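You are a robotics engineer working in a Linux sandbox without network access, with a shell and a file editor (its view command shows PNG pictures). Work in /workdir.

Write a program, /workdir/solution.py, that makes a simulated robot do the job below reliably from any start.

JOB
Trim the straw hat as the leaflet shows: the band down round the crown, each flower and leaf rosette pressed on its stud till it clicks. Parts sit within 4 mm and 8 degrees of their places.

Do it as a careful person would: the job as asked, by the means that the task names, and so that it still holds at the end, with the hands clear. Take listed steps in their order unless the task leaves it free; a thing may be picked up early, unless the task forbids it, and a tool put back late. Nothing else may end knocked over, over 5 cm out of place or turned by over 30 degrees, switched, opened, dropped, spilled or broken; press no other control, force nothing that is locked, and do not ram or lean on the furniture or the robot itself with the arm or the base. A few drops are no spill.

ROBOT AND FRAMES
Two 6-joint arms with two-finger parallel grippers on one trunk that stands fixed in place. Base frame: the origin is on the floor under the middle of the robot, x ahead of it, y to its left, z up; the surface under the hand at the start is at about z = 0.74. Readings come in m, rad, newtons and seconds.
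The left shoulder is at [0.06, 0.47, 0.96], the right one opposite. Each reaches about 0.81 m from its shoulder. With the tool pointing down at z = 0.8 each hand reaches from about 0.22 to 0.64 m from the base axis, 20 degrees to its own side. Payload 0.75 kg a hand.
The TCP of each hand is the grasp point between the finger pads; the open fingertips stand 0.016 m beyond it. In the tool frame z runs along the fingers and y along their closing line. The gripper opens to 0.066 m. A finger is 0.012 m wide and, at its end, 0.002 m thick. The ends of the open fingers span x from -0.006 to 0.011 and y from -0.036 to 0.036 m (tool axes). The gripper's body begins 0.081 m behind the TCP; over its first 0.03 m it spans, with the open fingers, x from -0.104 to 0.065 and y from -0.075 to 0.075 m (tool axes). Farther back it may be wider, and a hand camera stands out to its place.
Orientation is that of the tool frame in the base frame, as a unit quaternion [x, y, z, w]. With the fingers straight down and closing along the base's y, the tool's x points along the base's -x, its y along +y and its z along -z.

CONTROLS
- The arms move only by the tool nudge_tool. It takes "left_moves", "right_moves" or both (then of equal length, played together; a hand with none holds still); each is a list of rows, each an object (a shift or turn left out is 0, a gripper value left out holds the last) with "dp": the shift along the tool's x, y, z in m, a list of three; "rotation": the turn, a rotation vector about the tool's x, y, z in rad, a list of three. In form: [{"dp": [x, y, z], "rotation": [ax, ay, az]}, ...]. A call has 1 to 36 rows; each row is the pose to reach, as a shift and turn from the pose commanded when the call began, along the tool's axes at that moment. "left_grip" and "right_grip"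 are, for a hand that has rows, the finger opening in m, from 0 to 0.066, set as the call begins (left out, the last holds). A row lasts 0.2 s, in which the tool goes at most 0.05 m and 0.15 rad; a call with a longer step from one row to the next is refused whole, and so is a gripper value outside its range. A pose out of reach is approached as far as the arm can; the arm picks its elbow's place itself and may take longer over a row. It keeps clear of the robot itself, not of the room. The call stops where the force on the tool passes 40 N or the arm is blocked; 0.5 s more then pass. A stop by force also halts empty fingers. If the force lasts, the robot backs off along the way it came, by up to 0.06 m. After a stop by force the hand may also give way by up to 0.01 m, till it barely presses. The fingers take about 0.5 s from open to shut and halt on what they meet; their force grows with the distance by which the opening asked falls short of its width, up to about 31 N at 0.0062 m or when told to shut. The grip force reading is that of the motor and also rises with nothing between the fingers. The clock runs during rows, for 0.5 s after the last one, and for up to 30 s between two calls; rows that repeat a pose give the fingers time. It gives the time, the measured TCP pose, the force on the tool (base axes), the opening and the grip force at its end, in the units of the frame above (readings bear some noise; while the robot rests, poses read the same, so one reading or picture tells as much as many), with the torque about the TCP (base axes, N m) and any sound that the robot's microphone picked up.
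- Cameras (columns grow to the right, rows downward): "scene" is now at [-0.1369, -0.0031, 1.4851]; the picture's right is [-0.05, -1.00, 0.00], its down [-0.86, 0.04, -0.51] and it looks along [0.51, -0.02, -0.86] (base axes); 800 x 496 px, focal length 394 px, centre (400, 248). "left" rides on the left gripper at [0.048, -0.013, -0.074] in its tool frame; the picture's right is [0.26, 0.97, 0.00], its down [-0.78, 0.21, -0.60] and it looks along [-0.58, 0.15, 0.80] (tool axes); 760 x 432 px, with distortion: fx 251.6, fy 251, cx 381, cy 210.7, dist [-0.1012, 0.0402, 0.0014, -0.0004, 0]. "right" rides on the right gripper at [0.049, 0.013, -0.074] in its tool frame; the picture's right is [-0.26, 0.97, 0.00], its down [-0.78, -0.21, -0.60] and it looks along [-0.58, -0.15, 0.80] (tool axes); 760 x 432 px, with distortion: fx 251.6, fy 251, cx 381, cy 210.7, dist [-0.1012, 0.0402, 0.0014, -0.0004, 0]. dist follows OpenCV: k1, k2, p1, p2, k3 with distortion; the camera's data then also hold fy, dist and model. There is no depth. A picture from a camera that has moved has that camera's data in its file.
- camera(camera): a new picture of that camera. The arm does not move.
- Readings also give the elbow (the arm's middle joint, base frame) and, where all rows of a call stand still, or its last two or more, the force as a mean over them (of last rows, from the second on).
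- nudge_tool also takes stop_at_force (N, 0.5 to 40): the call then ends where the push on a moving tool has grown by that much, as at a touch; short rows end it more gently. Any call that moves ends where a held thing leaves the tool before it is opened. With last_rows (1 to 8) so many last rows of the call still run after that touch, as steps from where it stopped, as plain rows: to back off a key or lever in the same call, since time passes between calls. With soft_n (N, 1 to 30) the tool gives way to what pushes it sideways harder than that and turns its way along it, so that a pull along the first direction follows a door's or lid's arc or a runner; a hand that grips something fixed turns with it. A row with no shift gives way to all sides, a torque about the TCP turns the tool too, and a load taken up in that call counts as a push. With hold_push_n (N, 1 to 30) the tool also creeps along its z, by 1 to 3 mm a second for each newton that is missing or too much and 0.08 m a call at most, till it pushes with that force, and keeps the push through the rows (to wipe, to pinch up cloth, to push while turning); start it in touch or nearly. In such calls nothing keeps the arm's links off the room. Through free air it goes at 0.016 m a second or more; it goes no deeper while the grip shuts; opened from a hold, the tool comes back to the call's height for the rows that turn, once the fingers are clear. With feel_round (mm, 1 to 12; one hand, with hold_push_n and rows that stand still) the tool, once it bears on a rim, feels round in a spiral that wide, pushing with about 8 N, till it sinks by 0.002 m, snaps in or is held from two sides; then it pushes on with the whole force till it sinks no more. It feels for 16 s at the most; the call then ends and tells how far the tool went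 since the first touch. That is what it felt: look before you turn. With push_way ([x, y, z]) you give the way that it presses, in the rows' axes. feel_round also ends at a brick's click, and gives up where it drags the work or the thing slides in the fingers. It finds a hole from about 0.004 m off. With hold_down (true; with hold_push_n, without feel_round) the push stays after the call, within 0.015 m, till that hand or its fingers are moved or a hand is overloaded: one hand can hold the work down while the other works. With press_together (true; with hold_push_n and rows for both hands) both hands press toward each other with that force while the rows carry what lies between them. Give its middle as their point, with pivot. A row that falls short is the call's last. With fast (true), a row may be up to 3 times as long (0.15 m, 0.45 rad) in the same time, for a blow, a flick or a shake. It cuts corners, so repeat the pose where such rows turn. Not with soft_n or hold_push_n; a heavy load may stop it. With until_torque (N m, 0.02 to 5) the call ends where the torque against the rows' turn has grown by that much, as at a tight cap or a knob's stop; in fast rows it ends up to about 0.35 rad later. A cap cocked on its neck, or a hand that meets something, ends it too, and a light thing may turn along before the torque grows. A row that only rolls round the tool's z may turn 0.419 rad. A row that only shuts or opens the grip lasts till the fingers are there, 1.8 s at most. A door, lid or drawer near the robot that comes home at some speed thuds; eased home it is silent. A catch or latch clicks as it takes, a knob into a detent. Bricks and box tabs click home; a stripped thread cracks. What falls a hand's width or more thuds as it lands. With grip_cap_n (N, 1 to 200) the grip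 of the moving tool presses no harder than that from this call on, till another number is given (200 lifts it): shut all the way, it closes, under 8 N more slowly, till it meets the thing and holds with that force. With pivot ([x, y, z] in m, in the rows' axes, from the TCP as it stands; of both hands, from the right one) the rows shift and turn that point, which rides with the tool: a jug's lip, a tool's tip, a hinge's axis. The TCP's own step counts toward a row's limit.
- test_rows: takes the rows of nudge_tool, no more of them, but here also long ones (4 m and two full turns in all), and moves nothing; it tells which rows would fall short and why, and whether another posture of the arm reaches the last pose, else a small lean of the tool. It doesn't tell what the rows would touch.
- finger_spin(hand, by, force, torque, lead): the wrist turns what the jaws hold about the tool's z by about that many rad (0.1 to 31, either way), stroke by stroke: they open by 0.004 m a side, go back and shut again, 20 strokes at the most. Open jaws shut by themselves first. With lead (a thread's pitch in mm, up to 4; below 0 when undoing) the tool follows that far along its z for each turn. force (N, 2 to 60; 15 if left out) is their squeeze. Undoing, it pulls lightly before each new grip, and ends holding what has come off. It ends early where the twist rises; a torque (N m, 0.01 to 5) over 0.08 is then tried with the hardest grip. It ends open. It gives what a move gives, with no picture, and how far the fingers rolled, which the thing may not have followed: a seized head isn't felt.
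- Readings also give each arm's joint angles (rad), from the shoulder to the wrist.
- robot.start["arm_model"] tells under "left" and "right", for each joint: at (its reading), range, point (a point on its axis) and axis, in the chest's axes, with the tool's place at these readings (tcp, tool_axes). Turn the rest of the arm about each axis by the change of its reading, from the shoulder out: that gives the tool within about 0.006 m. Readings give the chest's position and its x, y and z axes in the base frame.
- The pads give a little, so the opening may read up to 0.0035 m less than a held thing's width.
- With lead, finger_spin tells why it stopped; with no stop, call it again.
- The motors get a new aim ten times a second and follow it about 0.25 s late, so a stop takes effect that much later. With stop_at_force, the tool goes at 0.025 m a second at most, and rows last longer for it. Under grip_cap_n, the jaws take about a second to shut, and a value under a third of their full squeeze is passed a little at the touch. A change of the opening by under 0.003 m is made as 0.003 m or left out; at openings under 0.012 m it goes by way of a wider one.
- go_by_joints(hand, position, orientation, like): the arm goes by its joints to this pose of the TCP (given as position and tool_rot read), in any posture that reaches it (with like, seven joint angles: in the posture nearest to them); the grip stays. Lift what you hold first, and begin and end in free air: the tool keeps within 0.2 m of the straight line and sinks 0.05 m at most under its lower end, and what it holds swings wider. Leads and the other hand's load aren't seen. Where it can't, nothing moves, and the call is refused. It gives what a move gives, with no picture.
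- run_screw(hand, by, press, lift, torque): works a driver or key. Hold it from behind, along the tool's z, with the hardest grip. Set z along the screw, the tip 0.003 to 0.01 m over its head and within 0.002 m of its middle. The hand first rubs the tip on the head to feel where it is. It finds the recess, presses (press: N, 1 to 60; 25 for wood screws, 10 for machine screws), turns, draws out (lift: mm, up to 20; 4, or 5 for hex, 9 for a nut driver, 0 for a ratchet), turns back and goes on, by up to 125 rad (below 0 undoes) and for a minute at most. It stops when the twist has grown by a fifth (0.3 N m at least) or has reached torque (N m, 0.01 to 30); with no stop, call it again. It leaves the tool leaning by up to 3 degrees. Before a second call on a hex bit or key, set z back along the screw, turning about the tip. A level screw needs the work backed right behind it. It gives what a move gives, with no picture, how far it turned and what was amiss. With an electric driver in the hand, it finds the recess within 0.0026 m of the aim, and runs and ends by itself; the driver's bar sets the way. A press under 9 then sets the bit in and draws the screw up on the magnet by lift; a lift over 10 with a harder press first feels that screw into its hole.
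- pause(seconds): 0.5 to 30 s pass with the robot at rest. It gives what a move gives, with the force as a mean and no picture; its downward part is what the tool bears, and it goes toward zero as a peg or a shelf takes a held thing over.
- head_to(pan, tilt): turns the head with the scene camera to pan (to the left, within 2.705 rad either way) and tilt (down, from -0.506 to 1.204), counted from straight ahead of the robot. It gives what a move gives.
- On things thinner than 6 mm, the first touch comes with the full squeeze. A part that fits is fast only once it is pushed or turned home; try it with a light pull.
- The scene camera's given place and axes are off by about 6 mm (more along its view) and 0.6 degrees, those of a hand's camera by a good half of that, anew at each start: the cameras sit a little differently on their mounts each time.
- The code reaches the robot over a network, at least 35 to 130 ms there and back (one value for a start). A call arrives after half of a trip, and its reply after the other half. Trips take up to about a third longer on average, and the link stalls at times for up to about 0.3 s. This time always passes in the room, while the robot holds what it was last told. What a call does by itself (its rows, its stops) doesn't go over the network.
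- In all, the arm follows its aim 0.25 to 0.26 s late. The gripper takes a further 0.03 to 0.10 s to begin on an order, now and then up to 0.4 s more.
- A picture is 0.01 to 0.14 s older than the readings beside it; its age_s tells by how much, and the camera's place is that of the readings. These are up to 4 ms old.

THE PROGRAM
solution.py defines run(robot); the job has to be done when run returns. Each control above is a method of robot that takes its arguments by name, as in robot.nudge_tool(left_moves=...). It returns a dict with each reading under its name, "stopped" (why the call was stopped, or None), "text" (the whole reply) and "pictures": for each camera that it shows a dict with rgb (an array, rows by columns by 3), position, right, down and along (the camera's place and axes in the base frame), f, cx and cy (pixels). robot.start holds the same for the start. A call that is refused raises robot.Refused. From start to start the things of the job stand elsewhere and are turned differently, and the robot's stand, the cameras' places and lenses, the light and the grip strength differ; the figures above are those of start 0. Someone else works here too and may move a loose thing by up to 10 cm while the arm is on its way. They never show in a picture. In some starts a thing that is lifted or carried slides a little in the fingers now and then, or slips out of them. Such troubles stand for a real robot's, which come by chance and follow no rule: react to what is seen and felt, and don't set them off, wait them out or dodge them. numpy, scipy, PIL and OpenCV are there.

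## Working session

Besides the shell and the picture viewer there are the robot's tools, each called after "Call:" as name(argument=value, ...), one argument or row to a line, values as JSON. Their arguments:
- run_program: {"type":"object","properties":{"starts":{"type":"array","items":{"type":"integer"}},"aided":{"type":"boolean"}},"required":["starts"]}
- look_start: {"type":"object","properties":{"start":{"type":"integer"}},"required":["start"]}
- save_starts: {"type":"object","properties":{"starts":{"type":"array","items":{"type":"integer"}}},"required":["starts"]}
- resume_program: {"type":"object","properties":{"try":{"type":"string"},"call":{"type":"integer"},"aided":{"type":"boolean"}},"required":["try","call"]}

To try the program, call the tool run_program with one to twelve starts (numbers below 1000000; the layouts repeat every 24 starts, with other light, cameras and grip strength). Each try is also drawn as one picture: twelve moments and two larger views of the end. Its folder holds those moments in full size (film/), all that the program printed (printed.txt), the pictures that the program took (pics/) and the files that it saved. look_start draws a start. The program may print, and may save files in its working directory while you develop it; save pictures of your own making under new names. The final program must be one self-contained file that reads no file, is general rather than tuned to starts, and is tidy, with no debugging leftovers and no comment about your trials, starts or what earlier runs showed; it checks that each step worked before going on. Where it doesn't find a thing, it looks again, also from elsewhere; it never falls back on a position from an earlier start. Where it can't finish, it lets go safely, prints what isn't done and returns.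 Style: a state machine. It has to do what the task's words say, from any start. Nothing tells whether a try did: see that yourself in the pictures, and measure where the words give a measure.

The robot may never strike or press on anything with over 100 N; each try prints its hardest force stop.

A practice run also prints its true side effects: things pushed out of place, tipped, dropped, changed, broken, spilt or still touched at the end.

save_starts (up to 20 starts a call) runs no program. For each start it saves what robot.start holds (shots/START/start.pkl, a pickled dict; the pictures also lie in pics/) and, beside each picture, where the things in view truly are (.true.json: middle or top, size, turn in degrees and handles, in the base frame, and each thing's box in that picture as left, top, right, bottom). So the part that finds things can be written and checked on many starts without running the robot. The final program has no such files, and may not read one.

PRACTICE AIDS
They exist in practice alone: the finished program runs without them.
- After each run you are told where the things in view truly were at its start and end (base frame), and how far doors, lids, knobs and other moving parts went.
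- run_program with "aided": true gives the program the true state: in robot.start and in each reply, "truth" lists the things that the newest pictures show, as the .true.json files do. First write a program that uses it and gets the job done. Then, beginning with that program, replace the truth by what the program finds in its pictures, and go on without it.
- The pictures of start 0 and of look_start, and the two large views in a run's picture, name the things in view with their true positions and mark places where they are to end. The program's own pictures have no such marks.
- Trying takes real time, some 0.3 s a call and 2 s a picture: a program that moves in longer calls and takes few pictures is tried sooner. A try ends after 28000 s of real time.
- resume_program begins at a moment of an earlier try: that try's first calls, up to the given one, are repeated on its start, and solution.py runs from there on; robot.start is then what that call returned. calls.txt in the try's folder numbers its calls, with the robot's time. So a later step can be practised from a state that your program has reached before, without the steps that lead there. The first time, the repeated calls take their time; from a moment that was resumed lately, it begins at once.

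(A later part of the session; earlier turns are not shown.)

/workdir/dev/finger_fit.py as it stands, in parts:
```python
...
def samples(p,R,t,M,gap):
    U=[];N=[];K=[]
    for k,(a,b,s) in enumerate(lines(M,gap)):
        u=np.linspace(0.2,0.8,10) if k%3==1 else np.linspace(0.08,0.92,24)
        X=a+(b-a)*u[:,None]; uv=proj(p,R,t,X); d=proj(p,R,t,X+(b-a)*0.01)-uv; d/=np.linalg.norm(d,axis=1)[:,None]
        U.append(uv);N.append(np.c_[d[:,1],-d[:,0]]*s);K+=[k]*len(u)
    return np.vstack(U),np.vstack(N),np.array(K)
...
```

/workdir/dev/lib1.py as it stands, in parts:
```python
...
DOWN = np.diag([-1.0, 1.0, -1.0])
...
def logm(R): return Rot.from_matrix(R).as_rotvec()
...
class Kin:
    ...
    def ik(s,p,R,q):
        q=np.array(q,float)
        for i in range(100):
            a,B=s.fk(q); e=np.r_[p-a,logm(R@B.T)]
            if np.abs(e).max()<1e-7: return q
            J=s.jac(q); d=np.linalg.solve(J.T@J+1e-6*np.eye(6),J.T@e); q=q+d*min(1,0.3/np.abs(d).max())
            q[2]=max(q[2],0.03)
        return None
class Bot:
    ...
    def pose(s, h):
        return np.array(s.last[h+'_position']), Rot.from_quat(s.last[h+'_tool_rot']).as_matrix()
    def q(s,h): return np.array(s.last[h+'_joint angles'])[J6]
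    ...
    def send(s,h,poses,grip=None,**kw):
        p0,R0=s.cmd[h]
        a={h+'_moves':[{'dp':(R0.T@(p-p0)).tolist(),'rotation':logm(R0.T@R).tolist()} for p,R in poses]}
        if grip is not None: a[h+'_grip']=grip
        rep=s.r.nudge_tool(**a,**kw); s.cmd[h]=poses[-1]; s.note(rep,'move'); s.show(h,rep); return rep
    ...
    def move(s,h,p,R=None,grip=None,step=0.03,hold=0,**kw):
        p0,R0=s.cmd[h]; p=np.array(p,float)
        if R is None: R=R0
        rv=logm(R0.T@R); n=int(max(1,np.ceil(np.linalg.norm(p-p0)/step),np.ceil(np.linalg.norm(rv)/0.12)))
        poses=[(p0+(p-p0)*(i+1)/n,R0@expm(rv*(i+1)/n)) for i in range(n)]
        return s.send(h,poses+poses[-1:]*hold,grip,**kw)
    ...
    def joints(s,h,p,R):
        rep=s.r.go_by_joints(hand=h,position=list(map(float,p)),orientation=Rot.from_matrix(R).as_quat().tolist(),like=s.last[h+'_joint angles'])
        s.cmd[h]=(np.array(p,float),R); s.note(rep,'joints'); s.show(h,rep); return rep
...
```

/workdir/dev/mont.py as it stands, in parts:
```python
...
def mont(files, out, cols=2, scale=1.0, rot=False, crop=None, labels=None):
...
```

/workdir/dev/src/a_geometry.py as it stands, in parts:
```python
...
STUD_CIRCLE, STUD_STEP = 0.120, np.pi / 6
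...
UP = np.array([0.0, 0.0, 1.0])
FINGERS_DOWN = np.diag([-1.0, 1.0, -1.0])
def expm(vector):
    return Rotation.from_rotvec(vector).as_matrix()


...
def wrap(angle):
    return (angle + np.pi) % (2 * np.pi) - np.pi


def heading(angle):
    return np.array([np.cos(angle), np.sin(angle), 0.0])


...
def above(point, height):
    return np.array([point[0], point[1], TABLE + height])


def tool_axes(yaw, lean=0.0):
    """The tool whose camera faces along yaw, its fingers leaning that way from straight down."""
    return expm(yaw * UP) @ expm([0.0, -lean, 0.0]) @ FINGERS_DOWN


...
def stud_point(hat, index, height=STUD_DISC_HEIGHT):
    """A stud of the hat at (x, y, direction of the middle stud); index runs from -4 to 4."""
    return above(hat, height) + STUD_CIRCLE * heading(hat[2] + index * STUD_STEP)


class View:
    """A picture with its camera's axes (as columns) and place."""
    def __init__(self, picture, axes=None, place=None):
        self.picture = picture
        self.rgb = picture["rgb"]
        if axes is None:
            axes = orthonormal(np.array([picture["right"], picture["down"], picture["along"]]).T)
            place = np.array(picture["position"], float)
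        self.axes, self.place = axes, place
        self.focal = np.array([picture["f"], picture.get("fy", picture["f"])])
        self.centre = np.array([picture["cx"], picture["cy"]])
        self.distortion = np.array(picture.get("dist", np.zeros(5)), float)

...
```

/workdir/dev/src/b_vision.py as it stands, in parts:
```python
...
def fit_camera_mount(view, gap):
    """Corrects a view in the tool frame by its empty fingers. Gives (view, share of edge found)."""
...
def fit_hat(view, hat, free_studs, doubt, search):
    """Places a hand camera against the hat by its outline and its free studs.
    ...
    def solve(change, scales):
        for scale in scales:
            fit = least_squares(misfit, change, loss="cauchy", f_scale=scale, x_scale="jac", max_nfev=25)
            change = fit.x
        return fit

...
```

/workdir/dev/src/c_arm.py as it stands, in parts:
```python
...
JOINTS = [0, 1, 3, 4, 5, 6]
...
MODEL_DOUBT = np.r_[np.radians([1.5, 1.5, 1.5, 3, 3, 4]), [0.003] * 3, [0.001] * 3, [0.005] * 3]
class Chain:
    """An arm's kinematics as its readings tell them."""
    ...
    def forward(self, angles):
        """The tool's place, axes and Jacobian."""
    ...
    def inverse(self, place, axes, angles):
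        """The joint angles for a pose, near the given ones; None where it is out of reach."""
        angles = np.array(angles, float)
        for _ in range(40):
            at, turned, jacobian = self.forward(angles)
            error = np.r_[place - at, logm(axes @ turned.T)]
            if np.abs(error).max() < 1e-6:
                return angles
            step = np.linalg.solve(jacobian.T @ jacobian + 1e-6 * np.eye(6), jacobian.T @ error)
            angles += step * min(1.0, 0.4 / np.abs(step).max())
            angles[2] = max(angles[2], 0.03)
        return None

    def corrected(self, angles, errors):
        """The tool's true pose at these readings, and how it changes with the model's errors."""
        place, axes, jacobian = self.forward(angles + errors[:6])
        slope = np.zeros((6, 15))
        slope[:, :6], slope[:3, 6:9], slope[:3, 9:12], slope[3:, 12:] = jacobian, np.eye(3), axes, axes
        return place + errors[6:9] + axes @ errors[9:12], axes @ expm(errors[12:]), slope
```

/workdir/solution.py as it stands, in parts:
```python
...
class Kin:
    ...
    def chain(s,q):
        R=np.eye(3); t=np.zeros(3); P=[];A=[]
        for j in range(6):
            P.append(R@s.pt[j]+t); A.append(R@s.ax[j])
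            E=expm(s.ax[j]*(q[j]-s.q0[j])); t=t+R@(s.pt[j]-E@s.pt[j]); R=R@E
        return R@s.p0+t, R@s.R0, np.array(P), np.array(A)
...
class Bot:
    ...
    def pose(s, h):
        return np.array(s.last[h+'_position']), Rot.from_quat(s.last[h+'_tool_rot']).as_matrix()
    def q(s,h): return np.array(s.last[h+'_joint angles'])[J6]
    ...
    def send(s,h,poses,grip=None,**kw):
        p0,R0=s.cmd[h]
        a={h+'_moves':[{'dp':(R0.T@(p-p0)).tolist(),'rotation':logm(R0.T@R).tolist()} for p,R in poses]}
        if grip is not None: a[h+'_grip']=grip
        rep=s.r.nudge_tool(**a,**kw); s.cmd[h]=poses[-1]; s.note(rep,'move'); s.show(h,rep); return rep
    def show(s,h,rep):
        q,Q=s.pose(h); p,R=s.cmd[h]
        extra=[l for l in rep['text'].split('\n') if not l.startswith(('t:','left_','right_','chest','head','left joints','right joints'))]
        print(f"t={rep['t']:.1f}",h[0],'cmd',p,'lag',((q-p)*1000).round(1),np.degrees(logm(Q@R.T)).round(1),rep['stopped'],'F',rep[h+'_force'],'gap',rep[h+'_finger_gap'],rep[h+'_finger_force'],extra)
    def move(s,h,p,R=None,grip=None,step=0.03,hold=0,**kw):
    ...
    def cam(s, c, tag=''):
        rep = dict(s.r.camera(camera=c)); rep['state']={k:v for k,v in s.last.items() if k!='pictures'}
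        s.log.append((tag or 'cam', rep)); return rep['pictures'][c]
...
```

```bash
cd /workdir; cat > dev/e4.py <<'EOF'
def run(robot):
    b = Bot(robot); b.show=lambda *a: None; out=[]
    b.move('left',[0.35,0.45,1.0],DOWN); b.joints('right',[0.35,-0.45,1.0],DOWN)
    h='right'; K=b.kin[h]
    for ax in (1,0,2):
        p=np.array([0.5,-0.47,0.88]); b.move(h,p,DOWN,hold=2); 
        seq=np.r_[np.arange(0,12.01,0.5),12,12,np.arange(11,-6.01,-1)]
        rows=[]
        for d in seq:
            pc=p+np.eye(3)[ax]*d/1000; r=b.send(h,[(pc,DOWN)]*1)
            pr,Rr=b.pose(h); qc=K.ik(pc,DOWN,b.q(h))
            rows.append(np.r_[d,(pr-p)*1000,np.degrees(logm(Rr@DOWN.T)),np.degrees(b.q(h)-qc),r[h+'_force']])
        out.append(np.array(rows))
    pickle.dump(out,open('out.pkl','wb'))
EOF
cat dev/lib1.py dev/e4.py > solution.py
```

```text
(no output)
```

Call:
run_program(
  starts=[8],
  aided=true,
)

```text
start 8: the program ran to its end; ended at 123 s after 140 calls; force stops 0; side effects: none; picture: runs/008_start8/film.png
truly, at the start (base frame, m): straw hat middle [0.415, -0.028, 0.778], turned -94.0 degrees; blue hat band middle [0.332, 0.304, 0.756], turned -74.0 degrees; leaf rosette middle [0.297, -0.388, 0.752], turned -118.0 degrees; blue anemone middle [0.388, -0.429, 0.751], turned -165.0 degrees; pink hat rose middle [0.49, 0.271, 0.756], turned -113.0 degrees; white blossom middle [0.607, -0.301, 0.751], turned -121.0 degrees; red hat rose middle [0.314, -0.249, 0.758], turned 70.0 degrees; white blossom middle [0.468, -0.274, 0.751], turned -28.0 degrees; pink hat rose middle [0.374, -0.327, 0.756], turned 38.0 degrees; blue anemone middle [0.648, 0.23, 0.751], turned -128.0 degrees; leaf rosette middle [0.5, -0.376, 0.752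], turned 106.0 degrees
truly, at the end (base frame, m): straw hat middle [0.415, -0.028, 0.778], turned -94.0 degrees; blue hat band middle [0.332, 0.304, 0.756], turned -74.0 degrees; leaf rosette middle [0.297, -0.388, 0.752], turned -118.0 degrees; blue anemone middle [0.388, -0.429, 0.751], turned -165.0 degrees; pink hat rose middle [0.49, 0.271, 0.756], turned -113.0 degrees; white blossom middle [0.607, -0.301, 0.751], turned -121.0 degrees; red hat rose middle [0.314, -0.249, 0.758], turned 70.0 degrees; white blossom middle [0.468, -0.274, 0.751], turned -28.0 degrees; pink hat rose middle [0.374, -0.327, 0.756], turned 38.0 degrees; blue anemone middle [0.648, 0.23, 0.751], turned -128.0 degrees; leaf rosette middle [0.5, -0.376, 0.752], turned 106.0 degrees; large orange ribbon reel middle [0.778, -0.458, 0.753], turned -70.0 degrees
```

```bash
cd /workdir; python3 -c "
import pickle,glob,numpy as np
for o in pickle.load(open(sorted(glob.glob('runs/*/out.pkl'))[-1],'rb')):
  print()
  for r in o: print(' '.join('%.1f'%v for v in r[:4]),'|',' '.join('%.2f'%v for v in r[7:13]))"
```

```text
0.0 -5.3 2.5 -5.9 | 0.27 0.34 0.62 0.00 0.27 0.21
0.5 -5.0 2.4 -5.9 | 0.21 0.34 0.62 0.00 0.21 0.15
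1.0 -4.8 2.3 -6.0 | 0.14 0.34 0.62 0.00 0.21 0.08
1.5 -4.7 2.3 -6.0 | 0.08 0.46 0.62 -0.00 0.21 0.02
2.0 -4.6 2.3 -6.0 | 0.01 0.46 0.62 -0.00 0.21 -0.05
2.5 -4.5 2.3 -5.9 | -0.05 0.46 0.51 -0.00 0.21 -0.11
3.0 -4.3 2.3 -5.9 | -0.12 0.46 0.51 -0.00 0.21 -0.18
3.5 -4.3 2.3 -5.9 | -0.18 0.46 0.51 -0.00 0.21 -0.24
4.0 -4.3 2.8 -5.9 | -0.13 0.46 0.51 -0.00 0.21 -0.20
4.5 -4.3 3.1 -5.8 | -0.20 0.45 0.51 -0.00 0.21 -0.26
5.0 -4.2 3.1 -5.8 | -0.26 0.45 0.51 -0.00 0.21 -0.33
5.5 -3.8 3.6 -5.9 | -0.21 0.45 0.52 -0.00 0.10 -0.28
6.0 -3.8 3.6 -6.0 | -0.28 0.45 0.52 -0.00 0.10 -0.34
6.5 -3.9 5.3 -5.9 | -0.17 0.45 0.52 -0.00 0.10 -0.23
7.0 -3.8 5.5 -6.0 | -0.24 0.45 0.52 -0.00 0.09 -0.30
7.5 -3.7 6.1 -5.9 | -0.19 0.45 0.52 -0.00 0.09 -0.25
8.0 -3.7 6.1 -5.9 | -0.25 0.45 0.53 -0.00 -0.02 -0.31
8.5 -3.6 6.6 -5.9 | -0.20 0.44 0.53 -0.00 -0.02 -0.27
9.0 -3.8 7.0 -5.8 | -0.27 0.44 0.47 -0.00 -0.02 -0.22
9.5 -3.8 7.5 -5.8 | -0.28 0.50 0.48 -0.00 -0.03 -0.28
10.0 -3.7 7.7 -6.0 | -0.34 0.50 0.48 -0.00 0.09 -0.29
10.5 -3.7 7.8 -6.0 | -0.41 0.49 0.48 -0.00 0.09 -0.35
11.0 -3.6 9.0 -5.7 | -0.24 0.49 0.49 -0.00 0.09 -0.30
11.5 -3.5 9.5 -5.7 | -0.19 0.49 0.49 -0.00 0.08 -0.25
12.0 -3.5 9.5 -5.7 | -0.26 0.49 0.49 -0.00 0.08 -0.32
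12.0 -3.3 9.6 -5.9 | -0.26 0.49 0.49 -0.00 0.08 -0.32
12.0 -3.3 9.6 -5.9 | -0.26 0.49 0.49 -0.00 0.08 -0.32
11.0 -3.3 9.6 -5.9 | -0.13 0.49 0.49 -0.00 0.09 -0.19
10.0 -3.2 9.7 -5.9 | 0.00 0.50 0.37 -0.00 0.09 -0.06
9.0 -3.2 9.7 -5.9 | 0.13 0.50 0.36 -0.00 0.09 0.07
8.0 -3.3 9.2 -5.8 | 0.15 0.50 0.35 -0.00 0.09 0.09
7.0 -3.2 9.2 -5.9 | 0.28 0.51 0.35 -0.00 0.09 0.22
6.0 -3.2 7.3 -6.0 | 0.18 0.51 0.35 -0.00 0.10 0.17
5.0 -3.1 6.8 -6.0 | 0.25 0.63 0.34 -0.00 0.10 0.19
4.0 -2.9 5.0 -5.9 | 0.15 0.63 0.34 -0.00 0.10 0.09
3.0 -2.9 4.6 -6.0 | 0.17 0.63 0.34 -0.00 0.10 0.16
2.0 -2.9 2.8 -6.0 | 0.13 0.63 0.34 -0.00 0.10 -0.05
1.0 -3.0 2.5 -6.1 | 0.14 0.63 0.33 0.00 0.10 0.08
0.0 -2.9 1.9 -6.3 | 0.27 0.63 0.33 0.00 0.10 0.15
-1.0 -3.1 0.3 -6.3 | 0.12 0.63 0.33 0.00 0.10 0.05
-2.0 -3.1 -0.2 -6.3 | 0.25 0.63 0.34 0.00 0.10 0.13
-3.0 -3.1 -2.1 -6.3 | 0.09 0.63 0.34 0.00 0.10 0.03
-4.0 -3.2 -2.8 -6.4 | 0.22 0.63 0.34 0.00 0.10 0.16
-5.0 -3.2 -3.3 -6.5 | 0.24 0.63 0.34 0.00 0.10 0.17
-6.0 -2.9 -3.7 -6.2 | 0.25 0.62 0.35 0.00 0.10 0.25

0.0 -3.0 -1.1 -6.2 | -0.19 0.63 0.22 0.00 0.10 -0.25
0.5 -2.9 -1.0 -6.2 | -0.19 0.55 0.36 0.00 0.16 -0.25
1.0 -2.8 -1.0 -6.2 | -0.19 0.46 0.50 0.00 0.11 -0.25
1.5 -2.7 -1.0 -6.2 | -0.19 0.49 0.64 0.00 0.05 -0.25
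2.0 -2.6 -1.0 -6.1 | -0.13 0.41 0.66 0.00 -0.00 -0.25
2.5 -1.8 -1.2 -5.4 | -0.13 0.32 0.63 0.00 0.00 -0.25
3.0 -1.7 -1.2 -5.4 | -0.13 0.24 0.77 0.00 -0.05 -0.25
3.5 -1.6 -1.2 -5.3 | -0.13 0.15 0.79 0.00 0.01 -0.25
4.0 -0.9 -1.1 -5.6 | -0.13 0.24 0.76 0.00 -0.05 -0.25
4.5 -0.7 -1.0 -5.5 | -0.13 0.15 0.90 0.00 -0.10 -0.25
5.0 0.4 -1.1 -6.0 | -0.13 0.30 0.70 0.00 -0.05 -0.25
5.5 0.6 -1.1 -5.9 | -0.13 0.21 0.84 0.00 -0.10 -0.25
6.0 0.7 -1.0 -6.0 | -0.13 0.24 0.98 0.00 -0.16 -0.25
6.5 1.4 -1.1 -7.2 | -0.13 0.33 0.95 0.00 -0.21 -0.25
7.0 2.2 -0.9 -6.4 | -0.13 0.36 0.86 0.00 -0.15 -0.25
7.5 3.3 -0.8 -7.1 | -0.13 0.44 0.72 0.00 -0.21 -0.25
8.0 3.3 -0.7 -6.9 | -0.13 0.36 0.74 0.00 -0.09 -0.25
8.5 3.5 -0.7 -6.8 | -0.13 0.27 0.89 0.00 -0.15 -0.25
9.0 4.3 -0.5 -6.8 | -0.13 0.41 0.86 0.00 -0.21 -0.25
9.5 5.4 -0.8 -6.3 | -0.13 0.44 0.60 0.00 -0.09 -0.25
10.0 5.5 -0.8 -6.3 | -0.13 0.36 0.74 0.00 -0.15 -0.25
10.5 5.6 -0.8 -6.4 | -0.13 0.27 0.88 0.00 -0.20 -0.25
11.0 6.9 -0.8 -6.2 | -0.13 0.36 0.74 -0.00 -0.15 -0.25
11.5 7.0 -0.8 -6.2 | -0.13 0.27 0.88 -0.00 -0.20 -0.25
12.0 7.2 -0.7 -6.1 | -0.13 0.18 0.91 -0.00 -0.26 -0.25
12.0 7.3 -0.7 -6.3 | -0.13 0.30 0.91 -0.00 -0.26 -0.25
12.0 7.3 -0.8 -6.5 | -0.13 0.30 0.91 -0.00 -0.26 -0.25
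11.0 7.2 -0.8 -6.5 | -0.13 0.47 0.51 -0.00 -0.15 -0.25
10.0 7.3 -0.8 -6.5 | -0.13 0.64 0.23 0.00 -0.03 -0.25
9.0 7.2 -0.7 -6.5 | -0.13 0.81 -0.06 0.00 0.08 -0.25
8.0 5.9 -0.2 -7.9 | -0.01 0.99 0.06 0.00 0.08 -0.08
7.0 5.4 -0.2 -8.3 | -0.01 1.16 -0.11 0.00 0.19 -0.08
6.0 3.9 -0.1 -9.7 | -0.01 1.33 -0.11 0.00 0.13 -0.08
5.0 2.1 -0.1 -11.3 | -0.01 1.50 0.01 0.00 0.13 -0.08
4.0 0.6 0.0 -12.7 | -0.01 1.67 0.02 0.00 0.18 -0.08
3.0 -1.0 -0.1 -14.3 | -0.01 1.73 0.25 0.00 -0.05 -0.08
2.0 -1.2 -0.1 -14.3 | -0.01 1.78 -0.03 0.00 0.06 -0.08
1.0 -2.0 -0.1 -13.5 | -0.01 1.78 -0.08 0.00 0.16 -0.08
0.0 -2.1 -0.1 -13.5 | -0.01 1.95 -0.35 0.00 0.27 -0.08
-1.0 -3.3 -0.1 -14.1 | -0.01 2.00 -0.34 0.00 0.32 -0.08
-2.0 -4.1 -0.1 -13.3 | -0.01 2.00 -0.33 0.00 0.43 -0.08
-3.0 -5.2 -0.1 -13.4 | -0.01 1.94 -0.32 0.00 0.31 -0.13
-4.0 -6.6 -0.1 -13.5 | -0.01 1.82 -0.20 0.00 0.24 -0.13
-5.0 -7.6 0.0 -13.5 | -0.01 1.87 -0.13 0.00 0.23 -0.13
-6.0 -8.3 -0.1 -12.3 | -0.01 1.87 -0.23 0.00 0.22 -0.13

0.0 -3.6 0.2 -7.8 | -0.01 0.74 0.45 0.00 -0.01 -0.08
0.5 -4.0 0.2 -7.7 | -0.01 0.90 0.37 0.00 0.14 -0.08
1.0 -3.9 0.2 -7.5 | -0.01 0.94 0.41 0.00 0.06 -0.08
1.5 -3.7 0.2 -7.4 | -0.01 0.98 0.45 0.00 -0.02 -0.08
2.0 -3.7 0.2 -7.4 | -0.01 1.03 0.49 0.00 -0.10 -0.08
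2.5 -3.6 0.1 -7.5 | -0.01 0.95 0.52 0.00 -0.18 -0.08
3.0 -3.6 0.1 -7.5 | -0.01 1.00 0.56 0.00 -0.26 -0.08
3.5 -3.8 0.1 -7.4 | -0.01 1.04 0.49 0.00 -0.29 -0.08
4.0 -4.0 0.1 -7.3 | -0.01 1.08 0.53 0.00 -0.25 -0.08
4.5 -4.2 0.2 -7.0 | -0.01 1.12 0.57 0.00 -0.22 -0.08
5.0 -4.1 0.2 -6.8 | -0.01 1.16 0.60 0.00 -0.18 -0.08
5.5 -4.5 0.2 -6.7 | -0.01 1.20 0.64 0.00 -0.21 -0.08
6.0 -4.8 0.0 -6.5 | -0.01 1.24 0.57 0.00 -0.17 -0.08
6.5 -5.0 0.1 -6.3 | -0.01 1.28 0.61 0.00 -0.14 -0.08
7.0 -4.9 0.1 -6.1 | -0.01 1.32 0.65 0.00 -0.22 -0.08
7.5 -5.0 -0.2 -5.8 | -0.01 1.36 0.63 0.00 -0.24 -0.08
8.0 -5.4 -0.2 -5.4 | -0.01 1.40 0.67 -0.00 -0.09 -0.08
8.5 -5.2 -0.1 -5.4 | -0.01 1.44 0.71 -0.00 -0.17 -0.08
9.0 -5.2 -0.1 -5.1 | -0.01 1.48 0.64 -0.00 -0.14 -0.08
9.5 -5.7 -0.2 -4.9 | -0.01 1.41 0.68 -0.00 -0.05 -0.08
10.0 -5.6 -0.3 -4.6 | -0.01 1.45 0.72 -0.00 -0.13 -0.08
10.5 -5.6 -0.3 -4.4 | -0.01 1.49 0.65 -0.00 -0.21 -0.08
11.0 -5.6 -0.3 -4.2 | -0.01 1.53 0.69 -0.00 -0.18 -0.08
11.5 -6.2 -0.2 -4.0 | -0.01 1.57 0.73 -0.00 -0.09 -0.08
12.0 -6.1 -0.3 -3.7 | -0.01 1.61 0.77 -0.00 -0.17 -0.08
12.0 -6.0 -0.3 -3.5 | -0.01 1.49 0.77 -0.00 -0.17 -0.08
12.0 -5.7 -0.3 -3.0 | -0.01 1.49 0.77 -0.00 -0.17 -0.08
11.0 -5.6 -0.3 -2.7 | -0.01 1.41 0.57 -0.00 -0.00 -0.08
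10.0 -5.5 -0.3 -2.5 | -0.01 1.33 0.49 -0.00 0.16 -0.08
9.0 -5.1 -0.1 -2.5 | -0.01 1.25 0.41 -0.00 0.26 -0.08
8.0 -4.5 -0.1 -2.4 | -0.01 1.12 0.33 -0.00 0.31 -0.08
7.0 -4.0 -0.1 -2.3 | -0.01 1.04 0.25 0.00 0.24 -0.08
6.0 -3.6 -0.1 -2.2 | -0.01 0.95 0.17 0.00 0.34 -0.08
5.0 -2.4 -0.3 -2.3 | -0.01 0.87 0.09 0.00 0.16 -0.08
4.0 -2.3 -0.3 -2.3 | -0.01 0.79 0.01 0.00 0.26 -0.08
3.0 -1.6 -0.2 -2.5 | -0.01 0.71 -0.07 0.00 0.19 -0.08
2.0 -1.5 -0.2 -2.9 | -0.01 0.63 -0.03 0.00 0.18 -0.08
1.0 -1.5 -0.2 -3.2 | -0.01 0.54 0.01 0.00 0.23 -0.08
0.0 -1.1 -0.2 -3.4 | -0.01 0.46 -0.07 0.00 0.27 -0.08
-1.0 -1.7 -0.3 -4.3 | -0.01 0.37 0.03 0.00 0.26 -0.08
-2.0 -2.4 -0.2 -5.2 | -0.01 0.29 0.18 0.00 0.19 -0.13
-3.0 -2.0 -0.2 -5.4 | -0.01 0.20 0.11 0.00 0.29 -0.13
-4.0 -2.2 -0.2 -5.5 | -0.01 0.18 0.15 0.00 0.45 -0.13
-5.0 -1.5 -0.1 -5.9 | -0.01 0.09 0.08 0.00 0.38 -0.13
-6.0 -1.5 -0.2 -7.5 | -0.01 0.23 0.01 0.00 0.37 -0.13
```

```bash
cd /workdir; cat >> dev/src/c_arm.py <<'EOF'

    def lag(self, angles):
        """How far each joint sags from its command, and how far friction holds it back."""
        place, axes, jacobian = self.forward(angles)
        lever = -(jacobian[2] + np.cross(jacobian[3:].T, -0.1 * axes[:, 2])[:, 2])
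        sag = lever * np.radians([0.0, 2.4, 1.1, 4.0, 4.0, 0.0])
        friction = np.radians([0.2, 0.15, 0.5, 0.25, 0.25, 0.22])
        friction[1] += np.radians(1.45) * abs(lever[1])
        return sag, friction


class Arm:
    """One arm with its gripper and camera. Poses given to it and by it are true ones."""

    def __init__(self, robot, hand):
        self.robot, self.hand = robot, hand
        self.side = 1 if hand == "left" else -1
        self.chain = Chain(robot.start, hand)
        self.errors = np.zeros(15)
        self.take(robot.start)
        self.command = self.angles - self.chain.lag(self.angles)[0]
        self.in_step = False
        self.mount = self.given_mount = None

    def take(self, reply):
        def reading(name):
            return np.array(reply[f"{self.hand}_{name}"], float)
        self.reply = reply
        self.read_pose = reading("position"), Rotation.from_quat(reading("tool_rot")).as_matrix()
        self.angles = reading("joint angles")[JOINTS]
        self.gap, self.force = float(reading("finger_gap")), reading("force")
        place, axes, jacobian = self.chain.forward(self.angles)
        weights = np.repeat([1 / 0.0002, 1 / 0.0008], 3)
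        error = np.r_[self.read_pose[0] - place, logm(self.read_pose[1] @ axes.T)] * weights
        slope = jacobian * weights[:, None]
        self.angles += np.linalg.solve(slope.T @ slope + np.eye(6) / 0.0008 ** 2, slope.T @ error)

    def pose(self):
        return self.chain.corrected(self.angles, self.errors)[:2]

    def angles_for(self, place, axes, near=None):
        """The joint readings at which the tool has this pose; None where it is out of reach."""
        axes = axes @ expm(-self.errors[12:])
        place = place - self.errors[6:9] - axes @ self.errors[9:12]
        near = self.angles if near is None else near
        angles = self.chain.inverse(place, axes, near + self.errors[:6])
        return None if angles is None else angles - self.errors[:6]

    def send(self, commands, grip=None, **options):
        """Plays commands, given as joint angles, as the rows of one call."""
        origin, frame, _ = self.chain.forward(self.command)
        rows = []
        for command in commands:
            place, axes, _ = self.chain.forward(command)
            rows.append({"dp": (frame.T @ (place - origin)).tolist(),
                         "rotation": logm(frame.T @ axes).tolist()})
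        options[f"{self.hand}_moves"] = rows
        if grip is not None:
            options[f"{self.hand}_grip"] = float(np.clip(grip, 0.0, 0.066))
        reply = self.robot.nudge_tool(**options)
        self.take(reply)
        self.command = commands[-1]
        return reply

    def jump(self, place, axes):
        angles = self.angles_for(place, axes)
        angles = angles - self.chain.lag(angles)[0]
        place, axes, _ = self.chain.forward(angles)
        self.take(self.robot.go_by_joints(hand=self.hand, position=place.tolist(),
                                          orientation=Rotation.from_matrix(axes).as_quat().tolist(),
                                          like=np.insert(self.angles, 2, 0.0).tolist()))
        self.command = angles

    def move(self, place, axes=None, grip=None, step=0.025, rest=1, **options):
        """Goes along the straight line to a pose, leading each joint by its sag and friction."""
        origin, frame = self.pose()
        axes = frame if axes is None else axes
        turn = logm(frame.T @ axes)
        count = int(max(1, np.ceil(np.linalg.norm(place - origin) / step), np.ceil(np.linalg.norm(turn) / 0.1)))
        angles, commands = self.angles, []
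        for share in np.arange(1, count + 1) / count:
            previous, angles = angles, self.angles_for(origin + (place - origin) * share, frame @ expm(turn * share), angles)
            sag, friction = self.chain.lag(angles)
            lead = np.clip((angles - previous) / 0.0015, -1, 1)
            commands.append(angles - sag + friction * lead * (1.0 if step < 0.011 else 0.7))
        return self.send(commands + commands[-1:] * rest, grip, **options)

    def settle(self, place, axes, across=0.0007, along=0.0015, tries=10):
        """Works the tool onto a pose nearby, against the joints' friction."""
        target = self.angles_for(place, axes)
        sag, friction = self.chain.lag(target)
        extra, way = np.zeros((2, 6)), np.zeros(6)
        for n in range(tries):
            at, turned = self.pose()
            if (np.linalg.norm((place - at)[:2]) < across and abs(place[2] - at[2]) < along
                    and np.linalg.norm(logm(axes @ turned.T)) < 0.02):
                return n
            error = target - self.angles
            lead = np.clip(error / 0.001, -1, 1)
            short = np.where(np.sign(error) == way, error, 0.0)
            way = np.sign(error)
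            extra[(way > 0).astype(int), np.arange(6)] += 0.8 * short + 0.0003 * np.sign(short)
            self.send([target - sag + 0.85 * friction * lead + np.abs(lead) * extra[(way > 0).astype(int), np.arange(6)]] * 2)
        return -1

    def grip(self, opening, rows=3, **options):
        return self.send([self.command] * rows, opening, **options)

    def find_mount(self):
        view = View(self.robot.camera(camera=self.hand)["pictures"][self.hand])
        place, axes = self.read_pose
        self.given_mount = View(view.picture, axes.T @ view.axes, axes.T @ (view.place - place))
        self.mount, share = fit_camera_mount(self.given_mount, self.gap)
        return share > 0.6

    def look(self):
        self.shot = self.robot.camera(camera=self.hand)
        picture = self.shot["pictures"][self.hand]
        given = View(picture)
        axes = given.axes @ self.given_mount.axes.T
        angles = self.chain.inverse(given.place - axes @ self.given_mount.place, axes, self.angles)
        if angles is not None:
            self.angles = angles
        place, axes = self.pose()
        return View(picture, axes @ self.mount.axes, place + axes @ self.mount.place)
EOF
cat > dev/src/x_common.py <<'EOF'


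import pickle
np.set_printoptions(precision=2, suppress=True, linewidth=220)
LOG = []
OUT = open('out.txt', 'w')
def say(*a): print(*a, file=OUT, flush=True)
def thing(rep, name): return [t for t in rep['truth'] if t['name'] == name]
def calibrate(arm, hat, samples):
    x = arm.errors.copy()
    for it in range(5):
        H = np.diag(1 / MODEL_DOUBT ** 2); b = -H @ x; res = []
        for angles, view, info in samples:
            p, R, S = arm.chain.corrected(angles, x); lever = R @ arm.mount.place
            S = S.copy(); S[:3] += np.cross(S[3:].T, lever).T
            e = np.r_[view.place - p - lever, logm(view.axes @ (R @ arm.mount.axes).T)]
            W = np.linalg.inv(np.linalg.inv(info + np.eye(6)) + np.diag(np.repeat([0.0003, 0.0015], 3) ** 2))
            H += S.T @ W @ S; b += S.T @ W @ e; res.append(e * np.repeat([1000, 57.3], 3))
        x = x + np.linalg.solve(H, b)
    arm.errors = x
    return np.array(res)
def hat_look(arm, hat, samples, free=range(-4, 5), first=False):
    v = arm.look(); f = fit_hat(v, hat, free, (0.03, 0.1) if first else (0.005, 0.02), 0.014 if first else 0.005)
    if f is None: say('no fit'); return v
    say('hatfit', (f[0].place - v.place) * 1000, np.degrees(logm(f[0].axes @ v.axes.T)), f[2])
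    samples.append((arm.angles, f[0], f[1])); calibrate(arm, hat, samples); return f[0]
def snap(arm, tag, name=None, near=None):
    v = arm.look(); p, R = arm.pose()
    LOG.append(dict(tag=tag, h=arm.hand, picture=v.picture, axes=v.axes, place=v.place, p=p, R=R, gap=arm.gap, truth=arm.shot.get('truth'), mount=(arm.mount.axes, arm.mount.place)))
    t = ''
    if name:
        c = thing(arm.shot, name)
        if c:
            c = min(c, key=lambda t: np.linalg.norm(np.array(t['centre']) - (p if near is None else near)))
            t = ('centre', np.array(c['centre']) * 1000, 'rel', (np.array(c['centre']) - p) * 1000, 'tilt', c['tilt'], 'yaw', c['yaw'], c['foot_top_z'])
        hh = thing(arm.shot, 'straw hat')
        if hh: t = tuple(t) + ('hat', hh[0]['centre'][:2], hh[0]['yaw'])
    say('  pic', len(LOG) - 1, tag, *t); return v
def state(arm, tag, ref=None):
    p, R = arm.pose(); rep = arm.reply
    extra = [l for l in rep['text'].split('\n') if not l.startswith(('t:', 'left_', 'right_', 'chest', 'head', 'left joints', 'right joints'))]
    say(f"t={rep['t']:.0f}", tag, ((p - (0 if ref is None else ref)) * 1000).round(1), 'z', np.degrees(R[:2, 2]).round(1), 'F', arm.force, 'gap', arm.gap, rep[arm.hand + '_finger_force'], rep['stopped'] or '', extra or '', {k: v for k, v in rep.items() if 'sound' in k} or '')
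def setup(robot, hands=('right',)):
    arms = {h: Arm(robot, h) for h in ('left', 'right')}
    for a in arms.values():
        a.move(np.array([0.35, a.side * 0.45, 1.0]), FINGERS_DOWN); a.jump(np.array([0.35, a.side * 0.45, 0.97]), FINGERS_DOWN); a.send([a.command] * 2); say('mount', a.find_mount())
    t = thing(robot.start, 'straw hat')[0]; hat = np.r_[t['centre'][:2], np.radians(t['yaw'] - 90)]
    S = {}
    for h in hands:
        a = arms[h]; S[h] = []
        for n, (ang, r, z, lean) in enumerate([(100, 0.17, 0.15, 0.2), (60, 0.2, 0.11, 0.45), (20, 0.16, 0.12, 0.0), (-10, 0.18, 0.10, 0.3)]):
            d = np.radians(180 - a.side * ang); a.move(above(hat, z) + r * heading(d), tool_axes(d - np.pi, lean), rest=3)
            hat_look(a, hat, S[h], first=n == 0)
        say(np.degrees(a.errors[:6]), a.errors[6:12] * 1000); say(calibrate(a, hat, S[h]))
        if len(hands) > 1: a.move(above(hat, 0.2) + 0.3 * heading(a.side * 2), tool_axes(-a.side * 0.8)); a.move(np.array([0.35, a.side * 0.45, 1.0]), FINGERS_DOWN)
    return arms, hat, S
EOF
cat > dev/src/x1.py <<'EOF'
def run(robot):
    try: go(robot)
    finally: pickle.dump(LOG, open('log.pkl', 'wb'))
def go(robot):
    arms, hat, S = setup(robot); a = arms['right']
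    for name, k, lean, idx in (('red hat rose', 0, 0.0, 0), ('white blossom', 1, 0.35, 1)):
        t = thing(robot.start, name)[idx]; c = np.array(t['centre']); say('=====', name, t)
        H = t['size'][2]; R = tool_axes(0.3, lean); gz = 0.024
        a.move(a.pose()[0] * [1, 1, 0] + [0, 0, 0.87]); a.move(above(c, 0.12), R, grip=0.06); a.move(above(c, 0.07), R); snap(a, 'hover', name)
        a.move(above(c, gz), R, step=0.008); say('settle', a.settle(above(c, gz), R)); state(a, 'down', above(c, 0)); snap(a, 'down', name)
        a.grip(0.0, 6, grip_cap_n=12); state(a, 'grip', above(c, 0)); snap(a, 'grip', name)
        p, Q = a.pose(); foot = Q.T @ (above(c, 0) - p); say('foot', foot * 1000)
        a.move(above(c, 0.12), R, step=0.01); state(a, 'lift', above(c, 0)); snap(a, 'lift', name)
        s = stud_point(hat, k, 0.0); R = tool_axes(wrap(hat[2] + k * STUD_STEP + np.pi), lean); foot[1] = 0
        at = lambda h: s + h * UP - R @ foot
        a.move(at(0.10), R); a.move(at(0.04), R, step=0.01, rest=3); hat_look(a, hat, S['right']); snap(a, 'over', name)
        for h in (0.02, 0.014, 0.012):
            a.move(at(h), R, step=0.005); say('settle', a.settle(at(h), R)); state(a, f'h{h}', at(0)); snap(a, f'h{h}', name)
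        J = a.chain.forward(a.angles)[2]; dq = np.linalg.solve(J, [0, 0, -0.002, 0, 0, 0])
        for i in range(22):
            a.send([a.command + dq] * 2); state(a, f'push{i}', at(0))
            if i % 3 == 0: snap(a, f'push{i}', name)
            if a.force[2] > 28: break
        a.move(a.pose()[0], R); state(a, 'relax', at(0))
        a.grip(0.055, 4); state(a, 'open', at(0)); snap(a, 'open', name)
        a.move(at(0.08), R, step=0.01); snap(a, 'away', name)
EOF
cat > dev/mk.sh <<'EOF'
#!/bin/bash
cd /workdir/dev/src; cat a_geometry.py b_vision.py c_arm.py x_common.py $1.py > /workdir/solution.py
EOF
chmod +x dev/mk.sh; dev/mk.sh x1
cat > dev/show.py <<'EOF'
import sys,glob,pickle; sys.path.insert(0,'/workdir/dev')
from mont import mont
import argparse
a=argparse.ArgumentParser(); a.add_argument('ix',nargs='+',type=int); a.add_argument('-d',default=None); a.add_argument('-c',type=int,default=3); a.add_argument('-s',type=float,default=1); a.add_argument('--crop',default='200,60,560,400')
x=a.parse_args(); d=x.d or sorted(glob.glob('/workdir/runs/*'))[-1]
L=pickle.load(open(d+'/log.pkl','rb'))
mont([L[i]['picture']['rgb'] for i in x.ix],'/tmp/a.png',x.c,x.s,True,tuple(map(int,x.crop.split(','))) if x.crop!='0' else None,[f"{i} {L[i]['tag']}" for i in x.ix])
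EOF
```

```text
(no output)
```

Call:
run_program(
  starts=[8],
  aided=true,
)

```text
start 8: the program ran to its end; ended at 165 s after 147 calls; force stops 0; side effects: none; picture: runs/009_start8/film.png
truly, at the start (base frame, m): straw hat middle [0.415, -0.028, 0.778], turned -94.0 degrees; blue hat band middle [0.332, 0.304, 0.756], turned -74.0 degrees; leaf rosette middle [0.297, -0.388, 0.752], turned -118.0 degrees; blue anemone middle [0.388, -0.429, 0.751], turned -165.0 degrees; pink hat rose middle [0.49, 0.271, 0.756], turned -113.0 degrees; white blossom middle [0.607, -0.301, 0.751], turned -121.0 degrees; red hat rose middle [0.314, -0.249, 0.758], turned 70.0 degrees; white blossom middle [0.468, -0.274, 0.751], turned -28.0 degrees; pink hat rose middle [0.374, -0.327, 0.756], turned 38.0 degrees; blue anemone middle [0.648, 0.23, 0.751], turned -128.0 degrees; leaf rosette middle [0.5, -0.376, 0.752], turned 106.0 degrees
truly, at the end (base frame, m): straw hat middle [0.412, -0.027, 0.778], turned -94.0 degrees; blue hat band middle [0.332, 0.304, 0.756], turned -74.0 degrees; leaf rosette middle [0.297, -0.388, 0.752], turned -118.0 degrees; blue anemone middle [0.388, -0.429, 0.751], turned -165.0 degrees; pink hat rose middle [0.49, 0.271, 0.756], turned -113.0 degrees; white blossom middle [0.607, -0.301, 0.751], turned -121.0 degrees; red hat rose middle [0.293, -0.018, 0.763], turned 46.0 degrees; white blossom middle [0.317, -0.07, 0.757], turned -43.0 degrees; pink hat rose middle [0.374, -0.327, 0.756], turned 38.0 degrees; blue anemone middle [0.648, 0.23, 0.751], turned -128.0 degrees; leaf rosette middle [0.5, -0.376, 0.752], turned 106.0 degrees; leaflet middle [0.755, -0.039, 0.873], turned -92.0 degrees
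```

```bash
cd /workdir; cat $(ls -d runs/* | tail -1)/out.txt
```

```text
mount True
mount True
hatfit [-8.59  7.69  0.18] [-2.04 -1.73 -3.99] [3, 4]
hatfit [-0.17  4.11  0.17] [ 0.27 -0.16  0.18] [1, 2, 3]
hatfit [1.68 0.12 1.21] [0.3  0.55 0.11] [1, 2]
hatfit [0.64 0.58 2.53] [-0.11  0.53 -0.16] [-1, 0, 1]
[ 1.19 -0.37 -0.21 -3.23 -1.07  6.29] [-4.93  4.41 -3.4   0.3   1.43 -0.28]
[[ 0.29 -0.46 -1.29 -0.    0.11 -0.07]
 [-0.17  0.02 -0.02  0.15 -0.07  0.05]
 [ 0.18 -0.14 -0.13  0.03 -0.04  0.05]
 [ 0.1   0.33  1.34 -0.07  0.24 -0.07]]
===== red hat rose {'name': 'red hat rose', 'centre': [0.314, -0.249, 0.758], 'size': [0.046, 0.046, 0.036], 'yaw': 70.0, 'tilt': 0, 'foot_top_z': [0.74, 0.776]}
  pic 0 hover centre [ 314. -249.  758.] rel [ -0.28  -0.52 -52.07] tilt 0 yaw 70.0 [0.74, 0.776] hat [0.415, -0.028] -94.0
settle 9
t=42 down [ 0.2 -0.1 24.1] z [ 0.  -0.1] F [ 1.4  0.2 -0.6] gap 0.0601 0.0   
  pic 1 down centre [ 314. -249.  758.] rel [ 0.01  0.22 -6.1 ] tilt 0 yaw 70.0 [0.74, 0.776] hat [0.415, -0.028] -94.0
t=45 grip [ 0.4  1.3 24.2] z [0.2 0.3] F [1.6 1.3 1.4] gap 0.041 9.8   
  pic 2 grip centre [ 314. -250.  758.] rel [-0.26 -1.93 -6.43] tilt 1 yaw 69.0 [0.74, 0.777] hat [0.415, -0.028] -94.0
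foot [ 0.63 -0.9  24.42]
t=48 lift [ -0.1   0.7 119.5] z [ 0.1 -0.1] F [ 0.4  0.5 -2.7] gap 0.041 9.6   
  pic 3 lift centre [ 315. -251.  854.] rel [ 1.37 -2.75 -5.91] tilt 0 yaw 69.0 [0.836, 0.873] hat [0.415, -0.028] -94.0
hatfit [ 2.95 -2.03  1.19] [ 0.39  1.6  -0.02] [-1, 1]
  pic 4 over centre [294. -23. 797.] rel [-1.85 -1.67 -5.52] tilt 0 yaw 48.0 [0.778, 0.815] hat [0.415, -0.028] -94.0
settle 2
t=58 h0.02 [-0.7 -0.2 19.7] z [ 0.2 -0.3] F [ 0.   0.1 -2.3] gap 0.041 9.4   
  pic 5 h0.02 centre [294. -22. 778.] rel [-1.04 -2.27 -6.39] tilt 0 yaw 48.0 [0.76, 0.797] hat [0.415, -0.028] -94.0
settle 4
t=63 h0.014 [ 0.   0.  14.1] z [-0. -0.] F [-1.8 -3.4  0.3] gap 0.041 9.6   
  pic 6 h0.014 centre [295. -22. 773.] rel [-1.21 -2.02 -5.49] tilt 0 yaw 48.0 [0.754, 0.791] hat [0.415, -0.028] -94.0
settle 0
t=64 h0.012 [ 0.1 -0.  10.8] z [0. 0.] F [0.8 0.7 1. ] gap 0.041 10.2   
  pic 7 h0.012 centre [294. -22. 769.] rel [-1.97 -2.47 -6.15] tilt 0 yaw 48.0 [0.751, 0.788] hat [0.415, -0.028] -94.0
t=66 push0 [-0.3 -0.   9. ] z [ 0. -0.] F [-0.6 -0.7  1.1] gap 0.041 10.1   
  pic 8 push0 centre [294. -22. 767.] rel [-1.55 -2.13 -6.44] tilt 0 yaw 48.0 [0.749, 0.786] hat [0.415, -0.028] -94.0
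t=67 push1 [0.2 0.4 7.9] z [0.2 0.1] F [0.3 0.7 0.5] gap 0.041 10.3   
t=68 push2 [0.1 0.4 5.9] z [0.2 0.1] F [0.7 0.7 3.6] gap 0.041 9.7   
t=69 push3 [0.3 0.7 5.7] z [0.2 0.2] F [-0.1  0.4  4.8] gap 0.041 10.2   
  pic 9 push3 centre [295. -21. 764.] rel [-1.37 -2.21 -6.39] tilt 1 yaw 48.0 [0.746, 0.783] hat [0.415, -0.028] -94.0
t=71 push4 [0.7 1.1 5.5] z [0.3 0.4] F [-0.5 -1.1  8.3] gap 0.0407 9.8   
t=72 push5 [0.7 1.2 5.4] z [0.3 0.4] F [-1.2 -1.5  9.7] gap 0.0407 9.9   
t=73 push6 [1.  0.8 2.8] z [0.2 0.2] F [-2.2 -4.1 10.1] gap 0.0403 9.6  ['heard: snap'] 
  pic 10 push6 centre [295. -21. 763.] rel [-1.74 -2.17 -4.23] tilt 0 yaw 47.0 [0.745, 0.782] hat [0.415, -0.028] -94.0
t=74 push7 [0.9 0.8 2.5] z [0.2 0.1] F [-3.2 -7.4 16.1] gap 0.0403 9.7   
t=76 push8 [1.  0.8 2.5] z [0.2 0.1] F [-2.7 -5.4 17.5] gap 0.0403 9.9   
t=77 push9 [ 0.9  0.9 -3.7] z [0.4 0.4] F [ 0.7  0.1 15.1] gap 0.0392 10.1   
  pic 11 push9 centre [295. -21. 763.] rel [-1.82 -2.41  2.42] tilt 0 yaw 47.0 [0.745, 0.782] hat [0.415, -0.028] -94.0
t=78 push10 [ 0.8  0.9 -3.8] z [0.3 0.4] F [-0.4  0.3 15.6] gap 0.0392 10.1   
t=79 push11 [ 0.9  1.2 -3.8] z [0.3 0.5] F [-0.6 -2.8 17.2] gap 0.0392 9.7   
t=80 push12 [ 1.   1.1 -3.8] z [0.3 0.5] F [-2.4 -4.4 21.7] gap 0.0392 10.2   
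  pic 12 push12 centre [295. -21. 763.] rel [-1.94 -2.55  2.42] tilt 0 yaw 47.0 [0.745, 0.782] hat [0.415, -0.028] -94.0
t=82 push13 [ 1.   1.2 -3.8] z [0.3 0.5] F [-5.4 -9.1 23. ] gap 0.0392 10.0   
t=82 push14 [ 1.1  1.2 -3.8] z [0.3 0.5] F [-5.8 -9.  25.1] gap 0.0392 10.2   
t=84 push15 [ 1.2  1.3 -3.7] z [0.4 0.5] F [-3.2 -7.8 30.5] gap 0.0392 10.6   
  pic 13 push15 centre [295. -20. 763.] rel [-2.26 -1.74  2.11] tilt 0 yaw 47.0 [0.745, 0.782] hat [0.415, -0.028] -94.0
t=85 relax [ 0.4  1.2 -3.5] z [-0.1 -0. ] F [-1.1 -1.   0.1] gap 0.0389 9.8   
t=87 open [ 0.4  1.3 -3.7] z [-0.1  0. ] F [ 0.  -0.9  0.8] gap 0.0547 0.1   
  pic 14 open centre [295. -20. 763.] rel [-1.39 -1.81  2.07] tilt 0 yaw 47.0 [0.745, 0.782] hat [0.414, -0.028] -94.0
  pic 15 away centre [295. -20. 763.] rel [ -0.01  -0.26 -81.54] tilt 0 yaw 47.0 [0.745, 0.782] hat [0.414, -0.028] -94.0
===== white blossom {'name': 'white blossom', 'centre': [0.468, -0.274, 0.751], 'size': [0.039, 0.039, 0.022], 'yaw': -28.0, 'tilt': 0, 'foot_top_z': [0.74, 0.762]}
  pic 16 hover centre [ 468. -274.  751.] rel [ -0.18  -0.54 -60.48] tilt 0 yaw -28.0 [0.74, 0.762] hat [0.414, -0.028] -94.0
settle 5
t=103 down [-0.3  0.2 24. ] z [18.8  5.6] F [-1.3 -0.8  0.1] gap 0.0598 0.0   
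  pic 17 down centre [ 468. -274.  751.] rel [  0.4   -0.19 -13.01] tilt 0 yaw -28.0 [0.74, 0.762] hat [0.414, -0.028] -94.0
t=107 grip [ 0.4  0.3 24.3] z [19.   5.6] F [-1.  -0.4  0.1] gap 0.0353 9.7   
  pic 18 grip centre [ 468. -275.  751.] rel [ -0.33  -1.23 -13.44] tilt 0 yaw -29.0 [0.74, 0.763] hat [0.414, -0.028] -94.0
foot [ 8.79  0.16 22.8 ]
t=110 lift [ -0.3   0.7 120.6] z [18.7  5.9] F [-0.2 -0.3 -1.9] gap 0.0353 9.2   
  pic 19 lift centre [ 468. -275.  848.] rel [  0.53  -1.85 -12.61] tilt 0 yaw -30.0 [0.836, 0.859] hat [0.414, -0.028] -94.0
hatfit [-0.68 -1.05 -0.02] [ 0.26 -0.18  0.5 ] [1, 2, 3]
  pic 20 over centre [306. -81. 793.] rel [ -0.37  -0.39 -11.56] tilt 0 yaw -21.0 [0.781, 0.804] hat [0.414, -0.028] -94.0
settle 7
t=125 h0.02 [ 0.   0.4 20.5] z [17.7  8.6] F [0.6 1.4 1.7] gap 0.0353 9.4   
  pic 21 h0.02 centre [306. -81. 773.] rel [ -1.2   -0.89 -11.9 ] tilt 0 yaw -21.0 [0.761, 0.784] hat [0.414, -0.028] -94.0
settle 1
t=128 h0.014 [ 0.4 -0.3 13.8] z [17.5  8.7] F [ 2.   3.5 -2.2] gap 0.0353 10.1   
  pic 22 h0.014 centre [307. -82. 766.] rel [ -0.51  -1.1  -12.12] tilt 0 yaw -21.0 [0.755, 0.777] hat [0.414, -0.028] -94.0
settle 7
t=136 h0.012 [ 0.1  0.4 11.9] z [17.7  8.8] F [-1.  -0.7 -1.1] gap 0.0353 9.6   
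  pic 23 h0.012 centre [307. -81. 764.] rel [ -0.7   -0.67 -12.31] tilt 0 yaw -21.0 [0.753, 0.776] hat [0.414, -0.028] -94.0
t=137 push0 [ 1.1  1.1 12.2] z [17.7  9. ] F [-0.9 -1.5  0.6] gap 0.0353 9.7   
  pic 24 push0 centre [308. -80. 765.] rel [ -0.64  -0.53 -11.76] tilt 1 yaw -21.0 [0.753, 0.776] hat [0.414, -0.028] -94.0
t=138 push1 [ 1.6  1.9 12.5] z [17.8  9.2] F [-0.6 -2.1  0.8] gap 0.0353 9.8   
t=140 push2 [ 2.7  1.9 11. ] z [17.9  9.4] F [-1.1 -0.6  2.7] gap 0.0353 10.3   
t=141 push3 [ 3.4  2.2 10.4] z [17.9  9.5] F [-2.2 -2.5  4.7] gap 0.0353 10.1   
  pic 25 push3 centre [310. -79. 763.] rel [ -0.95  -0.96 -11.91] tilt 1 yaw -21.0 [0.751, 0.774] hat [0.414, -0.028] -94.0
t=142 push4 [ 4.1  2.7 10.2] z [17.9  9.6] F [-2.5 -3.7  5.4] gap 0.0353 9.3   
t=144 push5 [5.3 3.4 9.4] z [18.2  9.7] F [-1.4 -1.7  5.8] gap 0.0353 9.2   
t=145 push6 [6.  3.8 8.7] z [18.3  9.7] F [-0.2 -3.   7. ] gap 0.0349 9.7   
  pic 26 push6 centre [311. -78. 762.] rel [ -2.43  -1.26 -11.23] tilt 8 yaw -21.0 [0.747, 0.777] hat [0.414, -0.028] -94.0
t=147 push7 [7.9 4.7 6.8] z [18.4 10. ] F [ 0.  -1.6  6.4] gap 0.0349 10.0   
t=148 push8 [8.5 4.8 6.2] z [18.4 10.1] F [ 1.  -1.8  6.8] gap 0.0349 9.7   
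t=149 push9 [10.   5.5  4.1] z [18.4 10.3] F [ 1.7 -1.5  5.8] gap 0.0349 9.7   
  pic 27 push9 centre [314. -77. 760.] rel [-3.66 -1.87 -8.64] tilt 24 yaw -23.0 [0.739, 0.782] hat [0.414, -0.028] -94.0
t=151 push10 [9.9 4.7 0.2] z [18.2 10.1] F [ 2.  -0.4  6.8] gap 0.0346 9.7   
t=152 push11 [10.   4.7 -0.2] z [18.2 10.1] F [ 1.6 -0.6  8.2] gap 0.0346 9.4   
t=153 push12 [10.4  4.9 -1.1] z [18.2 10. ] F [ 1.  -1.   8.5] gap 0.0346 9.9   
  pic 28 push12 centre [313. -78. 758.] rel [-4.63 -2.35 -5.29] tilt 38 yaw -28.0 [0.733, 0.784] hat [0.413, -0.029] -94.0
t=154 push13 [10.6  5.3 -1.6] z [18.4 10.1] F [-2.4 -4.9 16.2] gap 0.0346 9.6   
t=156 push14 [10.9  5.5 -1.7] z [18.6 10.1] F [-2.4 -5.1 19.9] gap 0.0346 9.8   
t=157 push15 [11.   6.1 -1.6] z [18.7 10.3] F [-4.9 -7.5 22.6] gap 0.0346 9.5   
  pic 29 push15 centre [313. -77. 758.] rel [-5.23 -2.46 -4.77] tilt 40 yaw -28.0 [0.732, 0.785] hat [0.413, -0.029] -94.0
t=158 push16 [10.9  6.8 -1.7] z [18.8 10.5] F [-4.  -8.5 26.6] gap 0.0346 9.7   
t=159 push17 [11.2  7.6 -1.7] z [18.7 10.8] F [-4.1 -9.1 28.4] gap 0.0346 9.8   
t=160 relax [11.1  8.7 -1.5] z [17.5  9. ] F [-1.7 -2.   1.5] gap 0.0346 10.0   
t=162 open [12.6  7.7 -1.6] z [17.6  8.8] F [-1.5 -3.3  1.7] gap 0.0554 0.0   
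  pic 30 open centre [317. -70. 757.] rel [-3.05  2.88 -5.74] tilt 64 yaw -43.0 [0.727, 0.787] hat [0.412, -0.027] -94.0
  pic 31 away centre [317. -70. 757.] rel [  9.33  11.79 -87.  ] tilt 64 yaw -43.0 [0.727, 0.787] hat [0.412, -0.027] -94.0
```

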